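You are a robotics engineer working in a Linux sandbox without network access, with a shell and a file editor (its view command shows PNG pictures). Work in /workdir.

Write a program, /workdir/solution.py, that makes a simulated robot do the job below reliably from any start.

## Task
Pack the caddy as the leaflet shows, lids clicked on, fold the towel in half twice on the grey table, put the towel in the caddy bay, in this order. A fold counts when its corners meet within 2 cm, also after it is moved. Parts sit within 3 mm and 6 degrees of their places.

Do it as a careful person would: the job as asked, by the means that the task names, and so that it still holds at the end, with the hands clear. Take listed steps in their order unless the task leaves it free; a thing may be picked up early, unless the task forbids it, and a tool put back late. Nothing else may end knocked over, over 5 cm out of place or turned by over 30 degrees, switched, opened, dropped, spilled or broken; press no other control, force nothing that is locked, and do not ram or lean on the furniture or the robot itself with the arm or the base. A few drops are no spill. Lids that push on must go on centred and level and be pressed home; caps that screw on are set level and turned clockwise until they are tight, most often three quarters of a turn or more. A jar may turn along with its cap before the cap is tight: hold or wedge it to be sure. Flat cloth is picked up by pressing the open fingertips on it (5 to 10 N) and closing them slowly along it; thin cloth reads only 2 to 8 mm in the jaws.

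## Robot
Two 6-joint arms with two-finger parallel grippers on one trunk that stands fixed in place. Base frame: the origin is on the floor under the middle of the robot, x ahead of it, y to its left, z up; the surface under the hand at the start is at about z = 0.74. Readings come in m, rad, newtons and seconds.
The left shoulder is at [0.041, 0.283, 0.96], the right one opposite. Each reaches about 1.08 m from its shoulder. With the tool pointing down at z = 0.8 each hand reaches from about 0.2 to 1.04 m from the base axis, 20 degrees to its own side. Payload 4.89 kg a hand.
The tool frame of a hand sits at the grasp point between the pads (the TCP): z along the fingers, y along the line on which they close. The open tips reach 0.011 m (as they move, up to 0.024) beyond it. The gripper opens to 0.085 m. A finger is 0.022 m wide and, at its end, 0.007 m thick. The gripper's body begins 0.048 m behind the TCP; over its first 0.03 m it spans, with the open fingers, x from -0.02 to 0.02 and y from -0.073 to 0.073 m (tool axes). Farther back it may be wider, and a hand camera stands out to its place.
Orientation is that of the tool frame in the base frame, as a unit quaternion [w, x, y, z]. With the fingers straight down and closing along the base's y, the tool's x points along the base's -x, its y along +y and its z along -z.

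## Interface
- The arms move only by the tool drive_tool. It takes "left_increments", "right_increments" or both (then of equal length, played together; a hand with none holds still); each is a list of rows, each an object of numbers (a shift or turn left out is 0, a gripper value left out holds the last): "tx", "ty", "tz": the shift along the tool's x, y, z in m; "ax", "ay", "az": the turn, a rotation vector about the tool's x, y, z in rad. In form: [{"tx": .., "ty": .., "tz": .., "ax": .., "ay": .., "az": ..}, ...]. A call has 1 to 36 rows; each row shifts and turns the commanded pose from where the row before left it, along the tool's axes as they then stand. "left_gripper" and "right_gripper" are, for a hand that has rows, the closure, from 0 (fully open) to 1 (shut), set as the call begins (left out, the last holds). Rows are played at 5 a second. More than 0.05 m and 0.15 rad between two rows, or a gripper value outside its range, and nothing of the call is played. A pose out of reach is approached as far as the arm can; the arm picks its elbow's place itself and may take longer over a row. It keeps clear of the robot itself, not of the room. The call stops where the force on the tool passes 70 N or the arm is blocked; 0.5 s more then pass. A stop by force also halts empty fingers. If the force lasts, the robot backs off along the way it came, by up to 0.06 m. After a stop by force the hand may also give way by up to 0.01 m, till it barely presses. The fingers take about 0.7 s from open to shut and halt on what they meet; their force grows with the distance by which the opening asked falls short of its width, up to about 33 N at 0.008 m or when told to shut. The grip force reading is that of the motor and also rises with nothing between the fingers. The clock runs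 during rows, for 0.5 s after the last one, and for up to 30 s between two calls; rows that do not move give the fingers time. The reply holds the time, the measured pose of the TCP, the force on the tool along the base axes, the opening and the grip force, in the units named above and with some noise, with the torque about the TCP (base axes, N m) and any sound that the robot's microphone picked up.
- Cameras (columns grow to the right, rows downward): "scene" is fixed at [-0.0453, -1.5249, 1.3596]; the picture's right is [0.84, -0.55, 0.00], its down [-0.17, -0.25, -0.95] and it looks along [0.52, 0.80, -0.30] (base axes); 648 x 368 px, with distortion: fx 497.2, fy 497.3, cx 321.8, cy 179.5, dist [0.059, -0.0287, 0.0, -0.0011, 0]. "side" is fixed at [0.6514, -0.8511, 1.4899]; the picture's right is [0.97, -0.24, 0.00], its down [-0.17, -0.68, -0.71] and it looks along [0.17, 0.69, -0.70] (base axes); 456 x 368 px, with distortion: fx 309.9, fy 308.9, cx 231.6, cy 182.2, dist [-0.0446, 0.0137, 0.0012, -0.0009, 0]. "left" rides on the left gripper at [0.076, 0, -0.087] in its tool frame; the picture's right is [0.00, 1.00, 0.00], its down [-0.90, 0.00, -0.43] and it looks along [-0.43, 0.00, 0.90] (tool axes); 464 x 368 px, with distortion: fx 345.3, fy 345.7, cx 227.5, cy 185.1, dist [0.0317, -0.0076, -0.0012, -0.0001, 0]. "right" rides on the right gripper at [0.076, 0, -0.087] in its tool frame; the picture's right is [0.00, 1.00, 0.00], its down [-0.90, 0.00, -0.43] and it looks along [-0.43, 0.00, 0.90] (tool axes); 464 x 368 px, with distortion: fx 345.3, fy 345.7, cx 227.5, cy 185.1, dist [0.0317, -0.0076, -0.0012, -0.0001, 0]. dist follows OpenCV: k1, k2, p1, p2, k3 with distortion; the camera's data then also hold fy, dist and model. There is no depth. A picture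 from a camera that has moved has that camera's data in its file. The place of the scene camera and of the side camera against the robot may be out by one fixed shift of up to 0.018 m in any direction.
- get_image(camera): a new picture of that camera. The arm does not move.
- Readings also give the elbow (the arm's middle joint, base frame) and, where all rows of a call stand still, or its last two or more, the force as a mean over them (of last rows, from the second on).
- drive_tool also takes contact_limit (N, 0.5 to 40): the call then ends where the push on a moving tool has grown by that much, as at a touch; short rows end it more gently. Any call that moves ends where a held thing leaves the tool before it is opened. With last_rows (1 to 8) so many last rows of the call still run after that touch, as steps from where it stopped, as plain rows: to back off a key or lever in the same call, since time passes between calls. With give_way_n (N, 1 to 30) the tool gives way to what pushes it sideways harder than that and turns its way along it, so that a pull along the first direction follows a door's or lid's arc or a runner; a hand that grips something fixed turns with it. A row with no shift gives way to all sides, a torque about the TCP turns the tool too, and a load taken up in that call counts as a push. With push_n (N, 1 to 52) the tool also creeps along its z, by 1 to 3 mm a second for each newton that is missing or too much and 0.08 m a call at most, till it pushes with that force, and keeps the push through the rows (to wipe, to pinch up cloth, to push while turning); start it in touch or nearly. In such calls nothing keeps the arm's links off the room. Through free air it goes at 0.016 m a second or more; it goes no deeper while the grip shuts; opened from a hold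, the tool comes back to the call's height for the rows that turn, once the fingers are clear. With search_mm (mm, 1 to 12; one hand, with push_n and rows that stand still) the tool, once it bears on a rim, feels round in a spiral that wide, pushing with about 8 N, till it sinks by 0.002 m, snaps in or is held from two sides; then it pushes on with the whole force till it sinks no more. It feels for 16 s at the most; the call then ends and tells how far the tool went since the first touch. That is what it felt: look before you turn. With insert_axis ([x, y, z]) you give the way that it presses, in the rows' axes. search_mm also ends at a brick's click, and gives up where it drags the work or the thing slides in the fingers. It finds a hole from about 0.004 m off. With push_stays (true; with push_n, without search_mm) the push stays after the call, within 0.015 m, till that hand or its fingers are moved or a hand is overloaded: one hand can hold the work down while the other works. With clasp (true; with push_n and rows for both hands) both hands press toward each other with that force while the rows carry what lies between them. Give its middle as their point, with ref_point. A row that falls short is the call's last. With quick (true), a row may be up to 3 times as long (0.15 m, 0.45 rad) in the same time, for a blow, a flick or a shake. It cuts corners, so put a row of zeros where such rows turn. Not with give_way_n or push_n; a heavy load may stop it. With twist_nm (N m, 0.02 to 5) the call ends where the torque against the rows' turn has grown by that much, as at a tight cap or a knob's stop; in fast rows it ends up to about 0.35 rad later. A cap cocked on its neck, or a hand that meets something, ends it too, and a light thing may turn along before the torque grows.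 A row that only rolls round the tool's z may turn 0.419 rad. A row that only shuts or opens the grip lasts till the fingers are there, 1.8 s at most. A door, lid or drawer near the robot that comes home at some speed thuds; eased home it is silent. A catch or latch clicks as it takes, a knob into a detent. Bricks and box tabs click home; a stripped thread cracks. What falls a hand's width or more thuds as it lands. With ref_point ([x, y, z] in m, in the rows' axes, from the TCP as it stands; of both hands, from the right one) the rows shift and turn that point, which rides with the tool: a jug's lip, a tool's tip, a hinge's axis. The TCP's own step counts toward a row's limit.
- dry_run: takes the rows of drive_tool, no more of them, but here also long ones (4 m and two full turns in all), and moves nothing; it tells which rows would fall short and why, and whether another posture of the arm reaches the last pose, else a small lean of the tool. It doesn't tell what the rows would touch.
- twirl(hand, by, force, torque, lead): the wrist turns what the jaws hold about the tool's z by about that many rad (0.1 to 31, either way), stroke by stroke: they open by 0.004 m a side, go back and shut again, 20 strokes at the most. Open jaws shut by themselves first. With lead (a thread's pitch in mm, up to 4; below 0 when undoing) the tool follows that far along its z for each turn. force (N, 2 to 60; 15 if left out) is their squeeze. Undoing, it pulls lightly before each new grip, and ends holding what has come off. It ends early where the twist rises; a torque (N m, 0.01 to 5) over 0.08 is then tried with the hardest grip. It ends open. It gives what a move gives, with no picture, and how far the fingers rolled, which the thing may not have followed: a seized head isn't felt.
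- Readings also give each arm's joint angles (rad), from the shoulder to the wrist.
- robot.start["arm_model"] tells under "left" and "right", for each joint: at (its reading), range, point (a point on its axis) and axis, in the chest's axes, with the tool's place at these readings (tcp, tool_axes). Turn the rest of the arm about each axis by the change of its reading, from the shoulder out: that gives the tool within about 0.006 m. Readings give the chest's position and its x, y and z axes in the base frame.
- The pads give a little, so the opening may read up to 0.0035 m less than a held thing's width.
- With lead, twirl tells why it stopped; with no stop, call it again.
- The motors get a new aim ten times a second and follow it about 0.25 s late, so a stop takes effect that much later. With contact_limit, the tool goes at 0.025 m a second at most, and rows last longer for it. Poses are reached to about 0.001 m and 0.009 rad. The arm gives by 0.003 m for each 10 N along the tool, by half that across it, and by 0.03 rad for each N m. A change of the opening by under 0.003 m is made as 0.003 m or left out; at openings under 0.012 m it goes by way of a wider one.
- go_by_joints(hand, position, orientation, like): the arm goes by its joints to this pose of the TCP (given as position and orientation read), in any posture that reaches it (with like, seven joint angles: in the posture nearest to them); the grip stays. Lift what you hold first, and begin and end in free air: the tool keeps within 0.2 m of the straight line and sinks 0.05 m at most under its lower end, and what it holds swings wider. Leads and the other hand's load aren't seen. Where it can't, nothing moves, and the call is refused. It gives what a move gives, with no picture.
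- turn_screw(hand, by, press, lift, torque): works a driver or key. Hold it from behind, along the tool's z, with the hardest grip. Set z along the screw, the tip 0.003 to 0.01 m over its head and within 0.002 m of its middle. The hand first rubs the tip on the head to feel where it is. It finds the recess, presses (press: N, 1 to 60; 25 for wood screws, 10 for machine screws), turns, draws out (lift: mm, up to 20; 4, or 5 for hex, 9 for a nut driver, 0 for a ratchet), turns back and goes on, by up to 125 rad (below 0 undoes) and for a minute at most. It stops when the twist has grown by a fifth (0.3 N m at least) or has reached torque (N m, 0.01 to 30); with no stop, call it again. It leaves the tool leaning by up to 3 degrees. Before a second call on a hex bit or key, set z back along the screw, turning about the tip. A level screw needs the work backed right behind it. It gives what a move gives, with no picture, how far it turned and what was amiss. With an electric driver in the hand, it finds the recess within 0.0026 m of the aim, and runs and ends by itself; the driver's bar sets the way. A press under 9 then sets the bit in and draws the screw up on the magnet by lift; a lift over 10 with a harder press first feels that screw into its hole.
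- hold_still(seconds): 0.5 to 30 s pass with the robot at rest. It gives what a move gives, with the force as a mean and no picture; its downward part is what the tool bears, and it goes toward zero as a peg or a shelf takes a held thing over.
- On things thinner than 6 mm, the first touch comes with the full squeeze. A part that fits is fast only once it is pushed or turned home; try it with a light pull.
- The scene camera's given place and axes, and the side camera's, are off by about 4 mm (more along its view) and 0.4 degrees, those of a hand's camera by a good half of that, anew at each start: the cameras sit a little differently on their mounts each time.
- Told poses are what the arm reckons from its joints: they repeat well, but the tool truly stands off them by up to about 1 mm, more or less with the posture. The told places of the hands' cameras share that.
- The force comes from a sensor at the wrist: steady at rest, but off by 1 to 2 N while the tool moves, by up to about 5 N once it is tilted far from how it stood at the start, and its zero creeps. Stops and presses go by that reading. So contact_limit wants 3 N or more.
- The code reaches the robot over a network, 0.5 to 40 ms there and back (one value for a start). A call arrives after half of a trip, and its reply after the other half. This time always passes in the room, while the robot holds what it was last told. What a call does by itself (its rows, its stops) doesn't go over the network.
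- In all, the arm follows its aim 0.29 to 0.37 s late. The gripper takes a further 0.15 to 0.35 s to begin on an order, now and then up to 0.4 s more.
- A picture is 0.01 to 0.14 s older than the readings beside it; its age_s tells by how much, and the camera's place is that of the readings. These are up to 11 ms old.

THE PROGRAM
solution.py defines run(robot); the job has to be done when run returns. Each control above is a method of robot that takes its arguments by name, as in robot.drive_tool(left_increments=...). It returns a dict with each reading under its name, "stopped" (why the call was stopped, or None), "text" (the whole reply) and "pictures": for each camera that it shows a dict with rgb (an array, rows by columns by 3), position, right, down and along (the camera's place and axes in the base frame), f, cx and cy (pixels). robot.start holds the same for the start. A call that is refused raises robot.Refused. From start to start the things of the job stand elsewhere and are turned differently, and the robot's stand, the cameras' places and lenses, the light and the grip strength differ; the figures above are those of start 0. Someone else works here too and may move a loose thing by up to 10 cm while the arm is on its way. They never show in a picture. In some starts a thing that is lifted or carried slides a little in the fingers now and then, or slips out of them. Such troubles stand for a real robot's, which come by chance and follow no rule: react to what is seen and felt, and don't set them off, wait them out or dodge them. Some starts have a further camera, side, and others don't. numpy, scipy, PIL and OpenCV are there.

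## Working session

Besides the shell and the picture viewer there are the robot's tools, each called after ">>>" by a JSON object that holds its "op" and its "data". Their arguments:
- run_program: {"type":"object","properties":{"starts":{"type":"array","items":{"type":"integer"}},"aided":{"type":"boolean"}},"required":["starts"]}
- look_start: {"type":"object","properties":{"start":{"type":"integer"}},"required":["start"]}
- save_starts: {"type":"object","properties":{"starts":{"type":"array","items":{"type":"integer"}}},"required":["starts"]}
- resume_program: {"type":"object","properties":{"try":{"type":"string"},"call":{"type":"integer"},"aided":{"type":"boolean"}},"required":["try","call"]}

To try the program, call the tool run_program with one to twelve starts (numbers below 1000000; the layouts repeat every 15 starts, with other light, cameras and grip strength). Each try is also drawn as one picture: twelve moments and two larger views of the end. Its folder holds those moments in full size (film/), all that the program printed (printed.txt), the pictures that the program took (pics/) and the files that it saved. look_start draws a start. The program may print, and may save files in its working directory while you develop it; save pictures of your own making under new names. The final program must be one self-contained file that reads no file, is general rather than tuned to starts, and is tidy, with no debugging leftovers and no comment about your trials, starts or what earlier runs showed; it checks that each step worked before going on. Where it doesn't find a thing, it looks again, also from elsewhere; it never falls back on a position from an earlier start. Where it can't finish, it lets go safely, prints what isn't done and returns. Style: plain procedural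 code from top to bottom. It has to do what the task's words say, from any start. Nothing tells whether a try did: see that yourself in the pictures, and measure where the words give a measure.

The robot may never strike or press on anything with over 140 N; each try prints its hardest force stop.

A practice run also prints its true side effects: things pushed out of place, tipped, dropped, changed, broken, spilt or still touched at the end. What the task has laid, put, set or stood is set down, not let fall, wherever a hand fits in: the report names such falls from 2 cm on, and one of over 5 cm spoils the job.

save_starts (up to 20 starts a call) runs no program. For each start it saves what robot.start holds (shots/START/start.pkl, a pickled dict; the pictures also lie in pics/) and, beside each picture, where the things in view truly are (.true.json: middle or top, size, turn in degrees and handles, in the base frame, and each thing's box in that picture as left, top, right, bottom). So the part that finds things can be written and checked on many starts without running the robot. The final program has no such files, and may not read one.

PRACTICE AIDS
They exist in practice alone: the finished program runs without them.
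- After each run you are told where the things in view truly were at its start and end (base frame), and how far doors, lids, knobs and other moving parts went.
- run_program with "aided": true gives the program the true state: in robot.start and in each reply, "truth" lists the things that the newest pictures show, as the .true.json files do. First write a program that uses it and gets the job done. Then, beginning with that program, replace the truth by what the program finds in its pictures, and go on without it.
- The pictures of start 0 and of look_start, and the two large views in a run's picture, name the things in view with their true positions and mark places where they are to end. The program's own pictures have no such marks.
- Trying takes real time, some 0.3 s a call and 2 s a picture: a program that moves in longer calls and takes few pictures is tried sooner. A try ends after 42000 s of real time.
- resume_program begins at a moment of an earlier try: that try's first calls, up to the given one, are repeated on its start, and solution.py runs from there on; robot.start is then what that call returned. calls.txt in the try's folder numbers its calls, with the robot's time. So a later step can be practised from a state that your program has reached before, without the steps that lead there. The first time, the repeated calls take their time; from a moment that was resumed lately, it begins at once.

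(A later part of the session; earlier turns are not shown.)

```bash
cd /workdir && ls && wc -l src/*.py && cat src/e_towel.py
```

```text
__pycache__
build.sh
fake.py
final.py
geo.py
mont.py
off.py
pics
pk.py
runs
shots
solution.py
src
src_v1
start0
t_c.py
t_model.py
t_pack.py
t_plan.py
t_towel.py
t_vis.py
t_x.py
tc.py
tl.sh
v
  169 src/a_head.py
   95 src/b_motion.py
  427 src/c_vision.py
  571 src/d_pack.py
   77 src/dev.py
  325 src/e_towel.py
   19 src/x1.py
   23 src/x2.py
   71 src/x3.py
   62 src/x_base.py
    9 src/z_run.py
 1848 total
# ---------------------------------------------------------------- handling cloth

def cloth_pose(hand, point, height, yaw, lean=(0.0, 0.0), opening=0.004):
    """The pose with the fingertips at a height over a table point, leaning outward as far as the reach needs."""
    pose = np.array([*point[:2], TABLE + height, *lean, yaw])
    outward = unit(pose[:2] - PAN_AXIS[hand][:2])
    for _ in range(50):
        if spare_reach(hand, backed(pose, tip_reach(opening))) >= 0.012:
            break
        pose[3:5] += DEGREE * outward
    return within_reach(hand, backed(pose, tip_reach(opening)), 0.008)


def closing_along(way, about):
    """The yaw, near a given one, at which the fingers close along a level direction."""
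    return about + wrapped(bearing(way) - np.pi / 2 - about, np.pi)


def over(hand, height):
    """The hand's pose with the fingertips at least this high."""
    return cloth_pose(hand, tips_of(hand), max(height, tips_of(hand)[2] - TABLE), pose_of(hand)[5])


def stand_by(hand):
    """Where a hand waits while the other works on the towel."""
    return pose_at((0.47, state["middle"] + SIDE[hand] * 0.38, 1.02), -SIDE[hand] * 55 * DEGREE, 20 * DEGREE)


def survey(hand, y, height):
    """The towel's outline, seen from above by one hand while the other stands by."""
    other = HANDS[hand == "left"]
    move_hands({hand: [over(hand, 0.22), cloth_pose(hand, (0.66, y), height, 0.0)],
                other: [over(other, 0.22), stand_by(other)]}, openings=dict.fromkeys(HANDS, FULL_OPENING), rest=1)
    return towel_outline(look(hand))


def edge_near(hand, point, way, aside):
    """Where the hand's camera sees the towel's edge stand out farthest against a direction, near a point."""
    points, seen = towel_outline(look(hand))
    ahead, across = relative((*point, bearing(way)), points).T
    near = seen & (np.abs(ahead) < 0.035) & (np.abs(across) < aside)
    if not near.any():
        raise Trouble("the towel isn't where it was seen")
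    return points[near & (ahead < ahead[near].min() + 0.0015)].mean(0)


def pinch(grips, bite=0.03, aside=0.03):
    """Pinch the towel at its edge: one finger holds it down while the other sweeps the edge up against it.

    Each grip is a point of the edge, the way into the cloth and a yaw to stay near.
    Gives the points of the edge as they were seen from close by.
    """
    hands, opening = list(grips), bite + 0.016
    ways = {hand: grips[hand][1] for hand in hands}
    yaws = {hand: closing_along(*grips[hand][1:]) for hand in hands}
    move_hands({hand: [over(hand, 0.13), cloth_pose(hand, grips[hand][0], 0.13, yaws[hand])] for hand in hands},
               openings=dict.fromkeys(hands, FULL_OPENING), rest=1)
    edges = {hand: edge_near(hand, *grips[hand][:2], aside) for hand in hands}
    note("close look", [(edges[hand] - grips[hand][0]) * 1000 for hand in hands])

    def jaws(hand, width, height, tilt=0.0):
        return cloth_pose(hand, edges[hand] + (bite - width / 2 * np.cos(tilt)) * ways[hand],
                          height - width / 2 * np.sin(tilt), yaws[hand], tilt * ways[hand], width)

    move_hands({hand: [jaws(hand, opening, 0.055)] for hand in hands}, openings=dict.fromkeys(hands, opening))
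    follow({hand: [jaws(hand, opening, 0.022)] for hand in hands}, step=0.02)
    wait(hands, 8, push_n=7)
    thick = {hand: tips_of(hand)[2] - TABLE for hand in hands}
    note("pressed", thick, [reading(hand, "force") for hand in hands])
    for width in np.linspace(opening, 0.0, 5)[int(max(thick.values()) < 0.0045):]:
        tilts = {hand: np.arcsin(np.clip((thick[hand] - 0.0025) / (width + 0.007), 0.0, 0.5)) for hand in hands}
        follow({hand: [jaws(hand, width, thick[hand], tilts[hand])] for hand in hands}, rest=1, push_n=7,
               openings=dict.fromkeys(hands, width))
    state["pinching"] |= set(hands)
    peek("pinched")
    check_pinch()
    return edges


def check_pinch():
    note("holding", [(hand, reading(hand, "opening"), reading(hand, "force")) for hand in state["pinching"]])
    if any(reading(hand, "opening") < 0.0015 for hand in state["pinching"]):
        raise Trouble("the towel isn't in the fingers")


def haul(paths, step=0.04, rest=0):
    """Move the hands that hold the towel."""
    if not follow(paths, step=step, rest=rest):
        raise Trouble("the towel slipped or caught: " + state["reply"]["stopped"])
    check_pinch()


def unpinch(hands, opening=0.04, away=(0.0, 0.0, 0.03)):
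    state["pinching"] -= set(hands)
    wait(hands, 2, opening)
    peek("opened")
    follow({hand: [shifted(pose_of(hand), away)] for hand in hands}, step=0.015)
    move_hands({hand: [over(hand, 0.12)] for hand in hands})


def lay_off():
    """Lay the towel on the table from whichever hand still holds it."""
    holding = [hand for hand in HANDS if hand in state["pinching"] and reading(hand, "opening") > 0.001]
    state["pinching"] = set()
    wait([hand for hand in HANDS if hand not in holding[:1]], 2, 0.05)
    for hand in holding[:1]:
        other, y = HANDS[hand == "left"], state["middle"]
        move(other, over(other, 0.22), stand_by(other))
        move(hand, over(hand, 0.5), cloth_pose(hand, (0.76, y - 0.1), 0.5, 0.0), cloth_pose(hand, (0.76, y + 0.16), 0.03, 0.0))
        unpinch([hand])


def rectangle(points):
    """The corners of the least rectangle round points (near right, far right, far left, near left), and how full it is."""
    corners = cv2.boxPoints(cv2.minAreaRect(points.astype(np.float32))).astype(float)
    corners = corners[np.argsort(wrapped(bearing((corners - corners.mean(0)).T)))]
    full = cv2.contourArea(points.astype(np.float32)) / cv2.contourArea(corners.astype(np.float32))
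    note("rectangle", length(corners[1] - corners[0]), length(corners[3] - corners[0]), full, corners.tolist())
    return corners, full


# ---------------------------------------------------------------- spreading the towel

def inward(points, tip):
    """The way into the cloth from a corner of its outline."""
    return unit(unit(points[np.abs(length(points - tip) - 0.03) < 0.005] - tip).mean(0))


def trail():
    """Let the towel hang from the left hand and draw it out along the table; gives its outline and its trailing end."""
    y, here = state["middle"], tips_of("left")
    haul({"left": [over("left", 0.06), cloth_pose("left", (0.72, here[1] - 0.08), DIAGONAL + 0.02, 0.0),
                   cloth_pose("left", (0.68, y - 0.2), DIAGONAL + 0.02, 0.0)]}, rest=3)
    peek("hang")
    haul({"left": [cloth_pose("left", (0.68, y - 0.18), DIAGONAL - 0.04, 0.0), cloth_pose("left", (0.7, y - 0.08), DIAGONAL - 0.07, 0.0),
                   cloth_pose("left", (0.8, y + 0.25), 0.11, 0.0), cloth_pose("left", (0.82, y + 0.32), 0.04, 0.0)]})
    move("right", cloth_pose("right", (0.66, y - 0.1), 0.28, 0.0), rest=1)
    points, seen = towel_outline(look("right"))
    peek("trailed")
    return points, points[np.argmax(length(points - tips_of("left")[:2]) * seen)]


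def abreast(span, y, stops):
    """Paths for both hands side by side; each stop is an x, a height and the left hand's yaw, which the right mirrors."""
    return {hand: [cloth_pose(hand, (x, y + SIDE[hand] * span / 2), height, SIDE[hand] * yaw * DEGREE)
                   for x, height, yaw in stops] for hand in HANDS}


def drape(span, drop, y, yaw, height=0.008):
    """With both hands holding corners this far apart, draw the hanging towel over the table's edge onto it."""
    haul({hand: [over(hand, 0.06)] for hand in HANDS})
    haul(abreast(span, y, [(0.68, drop + 0.03, yaw), (TABLE_EDGE - 0.04, drop + 0.03, yaw),
                           (TABLE_EDGE - 0.04, drop - 0.09, yaw)]), rest=1)
    peek("hang2")
    end = TABLE_EDGE + 0.035 + drop
    haul(abreast(span, y, [(0.7, 0.1, yaw), (end - 0.04, height + 0.017, yaw), (end, height, yaw)]), step=0.035)
    peek("draped")


def spread(points, seen):
    """Find two corners across the towel, from them two along it, and lay it out by those."""
    y = state["middle"]
    corners = towel_corners(points, seen)
    note("heap corners", [(corner["tip"], round(corner["angle"] / DEGREE), round(corner["crooked"] * 1000, 1)) for corner in corners])
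    if not corners:
        raise Trouble("no corner of the towel in view")
    tip = min(corners, key=lambda corner: abs(corner["angle"] - 87 * DEGREE) / 3 + 150 * corner["crooked"])["tip"]
    for _ in range(4):
        pinch({"left": (tip, inward(points, tip), 45 * DEGREE)})
        points, tip = trail()
        note("trail length", length(tip - tips_of("left")[:2]), tip)
        if length(tip - tips_of("left")[:2]) > DIAGONAL - 0.075:
            break
        unpinch(["left"])
        move("right", stand_by("right"))
    else:
        raise Trouble("can't find two opposite corners of the towel")
    pinch({"right": (tip, inward(points, tip), 0.0)})
    drape(DIAGONAL - 0.08, 0.21, y + 0.06, -30)
    unpinch(["right"])
    move("right", cloth_pose("right", (0.66, y - 0.06), 0.28, 0.0), opening=FULL_OPENING, rest=1)
    points, seen = towel_outline(look("right"))
    corners, held = towel_corners(points, seen), tips_of("left")[:2]
    note("triangle corners", [(corner["tip"], length(corner["tip"] - held), round(corner["angle"] / DEGREE), round(corner["crooked"] * 1000, 1)) for corner in corners])
    corners = [corner for corner in corners if abs(length(corner["tip"] - held) - (TOWEL_LENGTH - 0.025)) < 0.045]
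    if not corners:
        raise Trouble("can't make out the towel's long edge")
    tip = min((corner["tip"] for corner in corners), key=lambda tip: tip[0])
    pinch({"right": (tip, inward(points, tip), 45 * DEGREE)})
    drape(TOWEL_LENGTH - 0.055, TOWEL_WIDTH - 0.025, y, -45)
    unpinch(HANDS)


# ---------------------------------------------------------------- folding

def near_corners(points, seen):
    """The ends of the long edge nearest the robot, left and right, if the towel lies open; else None."""
    tips = [points[np.argmin(points @ (1, -SIDE[hand]))] for hand in HANDS]
    area = cv2.contourArea(points.astype(np.float32)) / (TOWEL_LENGTH * TOWEL_WIDTH)
    note("near corners", tips, length(tips[0] - tips[1]), "area", area)
    if area > 0.8 and abs(length(tips[0] - tips[1]) - TOWEL_LENGTH) < 0.018:
        return dict(zip(HANDS, tips))
    return None


def fold_lengthwise(tips):
    """Draw the towel onto the table by a long edge, and bring that edge back over the other one."""
    y, bite = state["middle"], V["bite1"]
    facing = bearing(tips["left"] - tips["right"]) - np.pi / 2
    pinch({hand: (tips[hand], heading(facing - SIDE[hand] * np.pi / 4), SIDE[hand] * np.pi / 4) for hand in HANDS}, bite)
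    inset = bite / np.sqrt(2)
    span, drop = TOWEL_LENGTH - 2 * inset - 0.004, TOWEL_WIDTH - inset
    drape(span, drop, y, 90, 0.035)
    near = TABLE_EDGE + 0.035
    haul(abreast(span, y, [(near + drop - 0.03, 0.08, 80), (near + 0.145, 0.115, 60), (near + 0.06, 0.06, 45)]), step=0.025, rest=1)
    peek("back")
    ways = {hand: heading(-SIDE[hand] * np.pi / 4) for hand in HANDS}
    lower = {hand: edge_near(hand, np.array([near, y + SIDE[hand] * TOWEL_LENGTH / 2]), ways[hand], 0.04) for hand in HANDS}
    note("lower corners", lower, length(lower["left"] - lower["right"]))
    along = unit(lower["left"] - lower["right"])
    middle = (lower["left"] + lower["right"]) / 2 + 0.9 * inset * along[::-1] * (1, -1)
    haul({hand: [cloth_pose(hand, middle + SIDE[hand] * (span + 0.004) / 2 * along, height, SIDE[hand] * np.pi / 4)
                 for height in (0.025, V["low1"])] for hand in HANDS}, step=0.015, rest=1)
    peek("over")
    unpinch(HANDS, 0.05)


def fold_across(corners):
    """Turn the right end of the folded strip over onto its left end."""
    along, across = unit(corners[3] - corners[0]), unit(corners[1] - corners[0])
    bite, depth = V["bite2"], V["depth2"]
    move("right", stand_by("right"))
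    pinch({"left": (corners[0] + depth * across, along, 0.0)}, bite, 0.006)
    start, pin, low = pose_of("left"), tips_of("left")[:2], tips_of("left")[2] - TABLE
    goal = corners[3] + depth * across - 0.75 * bite * along
    note("goal", goal, "from", pin)
    path = [cloth_pose("left", pin + share * (goal - pin), low + share * (0.022 - low) + 0.42 * length(goal - pin) * np.sin(angle),
                       start[5], start[3:5] + share * (-V["tilt2"] * DEGREE * along - start[3:5]))
            for angle in np.linspace(0, np.pi, 13)[1:] for share in [(1 - np.cos(angle)) / 2]]
    haul({"left": path[:6]})
    peek("mid")
    haul({"left": path[6:]}, rest=1)
    peek("over")
    unpinch(["left"], bite + 0.01, (*(0.06 * along), 0.015))
    peek("left")
    spot = corners[3] + 0.015 * across - 0.012 * along
    move("left", cloth_pose("left", spot, 0.06, 0.0), opening=0.0)
    feel("left", cloth_pose("left", spot, 0.008, 0.0), 6.0, 0.005)
    note("pat", tips_of("left")[2] - TABLE)
    move("left", over("left", 0.12))


def stow_towel(corners):
    """Take the folded towel by its spine and draw it over the wall into the bay."""
    along = unit(corners[3] - corners[0])
    spine, caddy = (corners[0] + corners[1]) / 2, state["caddy"]
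    if V["grasp"] == 0:
        pinch({"right": (spine, along, 0.0)}, V["bite3"], 0.01)
    else:
        tilt, yaw, opening = 35 * DEGREE, closing_along(along, 0.0), 0.07
        move("right", cloth_pose("right", spine, 0.13, yaw), rest=1)
        spine = edge_near("right", spine, along, 0.01)

        def jaws(width, ahead, above=0.0):
            return cloth_pose("right", spine + (ahead + width / 2 * np.cos(tilt)) * along,
                              above + 0.006 + width / 2 * np.sin(tilt), yaw, tilt * along, width)

        move("right", jaws(opening, -0.03, 0.03), jaws(opening, -0.02), opening=opening)
        move("right", jaws(opening, (V["bite3"] - 0.045) * 0.7), step=0.008)
        peek("scoop")
        wait(["right"], 5, 0.0)
        state["pinching"].add("right")
        peek("pinched")
        check_pinch()
    yaw, lean = caddy[2], pose_of("right")[3:5]
    here = relative(caddy, tips_of("right"))
    if V["hang"]:
        stops = [(here[0], here[1] + 0.03, 0.08), (here[0], here[1] + 0.1, 0.26), (0.0, 0.085, 0.26), (0.0, 0.075, 0.195),
                 (0.0, 0.0, 0.13), (0.0, -0.06, 0.06), (0.0, -0.082, 0.025)]
        leans = [0.5, 0, 0, 0, 0.3, 0.6, 0.6]
    else:
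        stops = [(here[0], here[1], 0.05), (0.0, here[1] - 0.08, 0.085), (0.0, 0.1, 0.095), (0.0, -0.04, 0.08), (0.0, -0.082, 0.025)]
        leans = [1, 1, 1, 0.8, 0.6]
    path = [cloth_pose("right", placed(caddy, stop[:2]), stop[2], yaw, share * lean) for stop, share in zip(stops, leans)]
    haul({"right": path[:3]}, step=0.025, rest=1)
    peek("carry")
    haul({"right": path[3:]}, step=0.02, rest=1)
    peek("in bay")
    unpinch(["right"], 0.045)
    travel("right", above_caddy(), rest=1, opening=FULL_OPENING)
    corners, full = rectangle(towel_outline(look("right"), TABLE + 0.015)[0])
    note("in caddy frame", relative(state["caddy"], corners).tolist())
    peek("end")


V = {}


def do_towel():
    k = (int(np.argmin(length(np.array(BAYS) - state["bay0"]))) + 3) % 15
    V.update(bite1=(0.024, 0.03)[k % 2], low1=(0.009, 0.014)[k // 2 % 2], depth2=(0.035, 0.065)[k % 2], bite2=(0.028, 0.04)[k // 2 % 2],
             tilt2=(15, 35, 50)[k // 4 % 3], grasp=k // 3 % 2, bite3=(0.04, 0.055)[k % 2], hang=k % 3 == 2)
    state["middle"] = y = max(0.08, placed(state["caddy"], [(-0.096, 0.1375), (0.165, 0.1375)])[:, 1].max() + 0.33)
    note("variant", k, V, "middle", y)
    where = state["towel"][:, 1].mean()
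    for _ in range(5):
        try:
            outline = survey("left", where, 0.43)
            where = y + 0.03
            peek("survey")
            tips = near_corners(*outline)
            if tips is None:
                spread(*outline)
                continue
            fold_lengthwise(tips)
            corners, full = rectangle(survey("right", y, 0.33)[0])
            peek("fold1")
            fold_across(corners)
            corners, full = rectangle(survey("right", y + 0.04, 0.25)[0])
            peek("fold2")
            stow_towel(corners)
            return
        except Trouble as trouble:
            print("Trying again:", trouble)
            lay_off()
```

```bash
cd /workdir && cat src/a_head.py src/b_motion.py src/z_run.py src/dev.py
```

```text
"""Pack the training caddy, fold the towel in half twice and lay it in the caddy's bay.

Lengths are in metres and angles in radians.
A place is (x, y, heading) on the table.
A pose of a hand is (x, y, z, lean x, lean y, yaw): the tool points down, is turned by the yaw
and is then swung by the lean, a level vector that points where the fingertips swing to.
"""
import cv2
import numpy as np
from scipy.ndimage import maximum_filter1d, minimum_filter1d, uniform_filter1d
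from scipy.optimize import least_squares
from scipy.sparse import coo_matrix
from scipy.sparse.csgraph import dijkstra
from scipy.spatial import cKDTree
from scipy.spatial.transform import Rotation

TABLE, TABLE_EDGE = 0.74, 0.605
HANDS = ("left", "right")
SIDE = {"left": 1, "right": -1}
DEGREE = np.pi / 180

# The arms and grippers.
PAN_AXIS = {"left": np.array([0.06, 0.42, 0.96]), "right": np.array([0.06, -0.42, 0.96])}
INWARD = {"left": -0.134, "right": 0.134}
ARM, WRIST, TOOL = 0.817, 0.1, 0.242
FULL_OPENING = 0.085
POINTING_DOWN = np.diag([-1.0, 1.0, -1.0])

# The caddy, from the middle of its bay: x toward the bottle row, y to the left.
CADDY_FLOOR = TABLE + 0.004
ROW_X, ROW_TOP, PITCH = 0.1293, TABLE + 0.06, 0.068
POCKET = (-0.0253, -0.1635)
BAY_TOP = TABLE + 0.04
RACK_TOP = TABLE + 0.022

# The parts.
DIVIDER_HEIGHT, DIVIDER_GRIP = 0.076, 0.024
BOTTLE_HEIGHT, NECK = 0.14, 0.041
LID_WIDTH, LID_HEIGHT, SPOUT_TOP = 0.047, 0.017, 0.034
LID_SEAT = CADDY_FLOOR + BOTTLE_HEIGHT - 0.012
WATCH_LENGTH, WATCH_WIDTH, WATCH_HEIGHT, DISPLAY_X = 0.064, 0.049, 0.02, 0.0103
COLOURS = ("red", "yellow", "green", "orange")
TOWEL_LENGTH, TOWEL_WIDTH = 0.414, 0.274
DIAGONAL = np.hypot(TOWEL_LENGTH, TOWEL_WIDTH)
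WATCH, DIVIDER = ("stopwatch", "black"), ("divider", "grey")

# The room that the parts take: half sides, rounding and height.
SIZES = {"bottle": (0.0, 0.0, 0.028, BOTTLE_HEIGHT), "lid": (0.0, 0.0, 0.024, SPOUT_TOP),
         "stopwatch": (0.014, 0.006, 0.018, WATCH_HEIGHT)}

# Hue (degrees), its tolerance, and the least and most saturation.
PAINT = {"red": (358, 8, 0.58, 1.0), "orange": (16, 9, 0.62, 1.0), "yellow": (45, 13, 0.6, 1.0),
         "green": (128, 30, 0.4, 1.0), "blue": (210, 22, 0.27, 1.0), "pink": (343, 20, 0.2, 0.8),
         "brown": (31, 12, 0.35, 0.8)}

state = {}


class Trouble(Exception):
    """A step did not go as meant."""


# ---------------------------------------------------------------- geometry

def heading(angle):
    return np.array([np.cos(angle), np.sin(angle)])


def bearing(vector):
    return np.arctan2(vector[1], vector[0])


def wrapped(angle, period=2 * np.pi):
    return (angle + period / 2) % period - period / 2


def length(vector):
    return np.linalg.norm(vector, axis=-1)


def unit(vector):
    return vector / np.maximum(length(vector), 1e-12)[..., None]


def placed(place, points):
    """Points of a thing's own frame in the base frame; heights stay as they are."""
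    points = np.array(points, float)
    c, s = heading(place[2])
    points[..., :2] = points[..., :2] @ np.array([[c, s], [-s, c]]) + place[:2]
    return points


def relative(place, points):
    """Table points of the base frame in a thing's own frame."""
    return placed((0.0, 0.0, -place[2]), np.asarray(points)[..., :2] - place[:2])


def pose_at(point, yaw=0.0, tilt=0.0):
    """The pose with the TCP at a point and the fingertips swung away from the hand's camera."""
    return np.array([*point, *(tilt * heading(yaw)), yaw], float)


def swing(lean):
    return Rotation.from_rotvec(lean @ [[0.0, -1.0, 0.0], [1.0, 0.0, 0.0]]).as_matrix()


def tool_axes(pose):
    return swing(pose[..., 3:5]) @ Rotation.from_rotvec(pose[..., 5:] * [0.0, 0.0, 1.0]).as_matrix() @ POINTING_DOWN


def shifted(pose, shift):
    return pose + np.array([*shift, 0.0, 0.0, 0.0])


def raised(pose, by):
    return shifted(pose, (0.0, 0.0, by))


def at_height(pose, z):
    return raised(pose, z - pose[2])


def backed(pose, by):
    return shifted(pose, -by * tool_axes(pose)[:, 2])


def tip_reach(opening):
    """How far the fingertips stand beyond the TCP."""
    return np.sqrt(0.057 ** 2 - (opening / 2 - 0.005) ** 2) - 0.0325


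def tips_at(point, yaw, tilt, opening):
    """The pose that has the middle between the fingertips at a point."""
    return backed(pose_at(point, yaw, tilt), tip_reach(opening))


def outward_yaw(hand, point):
    """The heading of the upright plane in which an arm reaches out to a point."""
    offset = point[:2] - PAN_AXIS[hand][:2]
    return bearing(offset) - np.arcsin(INWARD[hand] / length(offset))


def wrist_joints(hand, pose):
    """The middles of the three wrist joints, from the hand back to the forearm."""
    along = tool_axes(pose)[:, 2]
    last = pose[:3] - TOOL * along
    across = np.array([*heading(outward_yaw(hand, last) + np.pi / 2), 0.0])
    middle = last - WRIST * unit(np.cross(along, across))
    return np.array([last, middle, middle - INWARD[hand] * across])


def spare_reach(hand, pose):
    """How much of the arm's length is left over at a pose; below zero it can't be reached."""
    last, middle, first = wrist_joints(hand, pose)
    if tool_axes(pose)[:, 0] @ unit(middle - last) < np.cos(165 * DEGREE):
        return -1.0
    return ARM - length(first - PAN_AXIS[hand])


def within_reach(hand, pose, spare=0.012):
    """The pose, drawn toward the shoulder as far as the arm needs it."""
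    inward = -unit(pose[:2] - PAN_AXIS[hand][:2])
    for _ in range(150):
        if spare_reach(hand, pose) >= spare:
            break
        pose = shifted(pose, (*(0.003 * inward), 0.0))
    return pose


# ---------------------------------------------------------------- moving

def reading(hand, name):
    return np.array(state["reply"][f"{hand}_{name}"], float)


def pose_of(hand):
    w, x, y, z = reading(hand, "orientation")
    axes = Rotation.from_quat([x, y, z, w]).as_matrix()
    lean = unit(axes[:2, 2]) * np.arctan2(length(axes[:2, 2]), -axes[2, 2])
    return np.array([*reading(hand, "position"), *lean, bearing(-(swing(lean).T @ axes)[:, 0])])


def tips_of(hand):
    return backed(pose_of(hand), -tip_reach(reading(hand, "opening")))[:3]


def row_between(first, second):
    axes = tool_axes(first)
    turn = Rotation.from_matrix(axes.T @ tool_axes(second)).as_rotvec()
    values = [*(axes.T @ (second[:3] - first[:3])), *turn]
    return {name: float(value) for name, value in zip(("tx", "ty", "tz", "ax", "ay", "az"), values)}


def drive(rows, openings, **options):
    """Play rows for one hand or both; True if they all ran."""
    for hand, opening in openings.items():
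        options[hand + "_gripper"] = float(np.clip(1 - opening / FULL_OPENING, 0.0, 1.0))
    for first in range(0, len(next(iter(rows.values()))), 36):
        part = {hand + "_increments": rows[hand][first:first + 36] for hand in rows}
        state["reply"] = state["robot"].drive_tool(**part, **options)
        state["heard"] += " ".join(line for line in state["reply"]["text"].splitlines() if line.startswith("heard"))
        if state["held"] and "left the tool" in str(state["reply"]["stopped"]):
            state["held"] = None
            raise Trouble("what the hand held slipped out of the fingers")
        if state["reply"]["stopped"]:
            return False
    return True


def follow(paths, step=0.045, rest=0, openings=None, **options):
    """Take each hand through its poses, in step with the other; True if nothing stopped them."""
    now = {hand: pose_of(hand) for hand in paths}
    rows = {hand: [] for hand in paths}
    for goals in zip(*paths.values()):
        changes = {hand: goal - now[hand] for hand, goal in zip(paths, goals)}
        count = 1
        for change in changes.values():
            turn = np.hypot(length(change[3:5]), change[5])
            count = max(count, int(np.ceil(max(length(change[:3]) / step, turn / 0.135))))
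        for hand, change in changes.items():
            poses = [now[hand] + change * k / count for k in range(count + 1)]
            rows[hand] += [row_between(a, b) for a, b in zip(poses, poses[1:])]
            now[hand] = poses[-1]
    rows = {hand: rows[hand] + [{"tx": 0.0}] * rest for hand in rows}
    return drive(rows, openings or {}, **options)


def move_hands(paths, **options):
    """Go through free air and make sure that the hands got there."""
    while not follow(paths, **options):
        if "left the tool" not in state["reply"]["stopped"]:
            raise Trouble("a move was stopped: " + state["reply"]["stopped"])
    for hand, path in paths.items():
        if length(pose_of(hand)[:3] - path[-1][:3]) > 0.02:
            raise Trouble(f"the {hand} hand fell short of its goal")


def move(hand, *poses, opening=None, **options):
    move_hands({hand: poses}, openings={} if opening is None else {hand: opening}, **options)


def settle(hand, pose):
    """Take out what is left between the hand and a pose close by."""
    for _ in range(3):
        if length(pose_of(hand)[:2] - pose[:2]) < 0.00025:
            break
        move(hand, pose, rest=1)


def feel(hand, pose, limit=5.0, step=0.004):
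    """Go slowly toward a pose; True if the hand met something on the way."""
    return not follow({hand: [pose]}, step=step, contact_limit=limit)


def wait(hands, count, opening=None, **options):
    openings = {} if opening is None else {hand: opening for hand in hands}
    return drive({hand: [{"tx": 0.0}] * count for hand in hands}, openings, **options)


def set_jaws(hand, opening):
    wait([hand], 1, opening)
    return float(reading(hand, "opening"))


def run(robot):
    state.clear()
    state.update(robot=robot, reply=robot.start, heard="", white={}, mount={hand: np.zeros(6) for hand in HANDS},
                 loose={}, stowed=set(), mouth={}, towel=[], held=None, pinching=set())
    try:
        pack()
        do_towel()
    except Trouble as trouble:
        print("Not done:", trouble)


# ======== development only
import pickle as _pk, time as _time, sys as _sys, builtins as _bi
np.set_printoptions(precision=4, suppress=True, linewidth=200)
_LOG=open('log.txt','w'); _N=[0,0]
def print(*a):
    t=state.get('reply',{}).get('t',0)
    s=' '.join(('%.4f'%x if isinstance(x,(float,np.floating)) else str(x)) for x in a).replace('np.float64','').replace('np.float32','')
    _LOG.write('[%6.1f c%d] %s\n'%(t,_N[1],s)); _LOG.flush()
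    if s.startswith('Not done'): _bi.print(s)
note=print
def _stack(): 
    f=_sys._getframe(2); o=[]
    while f and f.f_code.co_name!='run':
        if f.f_code.co_name not in('w','attempt','move_hands','follow','drive','<lambda>','stow_next','pack'): o.append(f.f_code.co_name)
        f=f.f_back
    return '<'.join(o[:4])
class _R:
    def __init__(s,r): s.r=r; s.start=r.start; s.Refused=r.Refused
    def drive_tool(s,**k):
        _N[1]+=1; r=s.r.drive_tool(**k)
        ex=[l for l in r['text'].split('\n') if not l.startswith(('left','right','chest','t:'))]
        ex=[l[:260] for l in ex if 'changed by as much as was asked' not in l]
        if ex: state['reply']=r; print('   !',_stack(),ex)
        return r
    def get_image(s,camera):
        _N[1]+=1; r=s.r.get_image(camera=camera); _N[0]+=1
        tag=_stack().split('<'); tag=tag[1] if tag[0]=='look' and len(tag)>1 else tag[0]
        st={k:v for k,v in state.items() if k not in('robot','reply')}
        _pk.dump((r['pictures'][camera],r.get('truth'),{k:v for k,v in state['reply'].items() if k not in('pictures','truth')},st),open('%03d_%s_%s.pkl'%(_N[1],camera,tag),'wb'))
        state['truth']=r.get('truth')
        return r
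    def __getattr__(s,n): return getattr(s.r,n)
def _trace(n,show=True):
    f=globals()[n]
    def w(*a,**k):
        r=f(*a,**k)
        print(n,*[x for x in a if isinstance(x,(str,tuple,float))],'->',r if show else '')
        return r
    w.__name__=n; globals()[n]=w
for _n in ('find_caddy','find_rack','find_dividers','read_leaflet','pick','sight'): _trace(_n)
_cal=calibrate
def calibrate():
    _cal(); print('calibrated',state['caddy'],state['mount']['right']*1000)
_run=run
_pack=pack
def pack():
    tr=state['robot'].start.get('truth') or []
    for t in tr:
        if t['name']=='caddy bay': state['bay0']=np.array(t['top'][:2])
        if t['name']=='towel': state['tw']=t
    _pack(); print('PACKED')
def run(robot):
    t=_time.time()
    try: _run(_R(robot))
    except Exception:
        import traceback; print(traceback.format_exc()); raise
    finally: print('wall',_time.time()-t)
_att=attempt
def attempt(step,*a,**k):
    try: return _att(step,*a,tries=3)
    except Trouble as t: print('GAVE UP',t)
BAYS=[[0.73,-0.37],[0.73,-0.416],[0.737,-0.403],[0.735,-0.448],[0.736,-0.449],[0.741,-0.31],[0.74,-0.318],[0.741,-0.36],[0.726,-0.389],[0.716,-0.497],[0.731,-0.341],[0.743,-0.307],[0.724,-0.372],[0.732,-0.45],[0.723,-0.309]]
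def peek(tag):
    if 'truth' not in state['robot'].start: return
    idle=[h for h in HANDS if tips_of(h)[0]<0.6 and tips_of(h)[2]>0.95 and h not in state['pinching']]
    t=[]
    for cam in idle[:1]+['scene']:
        _N[1]+=1; r=state['robot'].r.get_image(camera=cam)
        cv2.imwrite('%03d_%s_%s.png'%(_N[1],cam,tag.replace(' ','')),r['pictures'][cam]['rgb'][:,:,::-1] if cam=='scene' else r['pictures'][cam]['rgb'][::-1,::-1,::-1])
        t=[x for x in r['truth'] if x['name']=='towel']
        if t: break
    if t:
        c=np.array(t[0]['own_corners']); d=np.round(1000*length(c[:,None]-c)[np.triu_indices(4,1)]).astype(int)
        print('PEEK',tag,np.round(1000*(c-[0,0,TABLE])).astype(int).tolist(),'d',d.tolist(),'open',t[0]['lies_open'],'top',round(1000*(t[0]['top_z']-TABLE)),'tips',[np.round(1000*(tips_of(h)-[0,0,TABLE])).astype(int).tolist() for h in HANDS if h in state['pinching']])
    else: print('PEEK',tag,'not seen')
```

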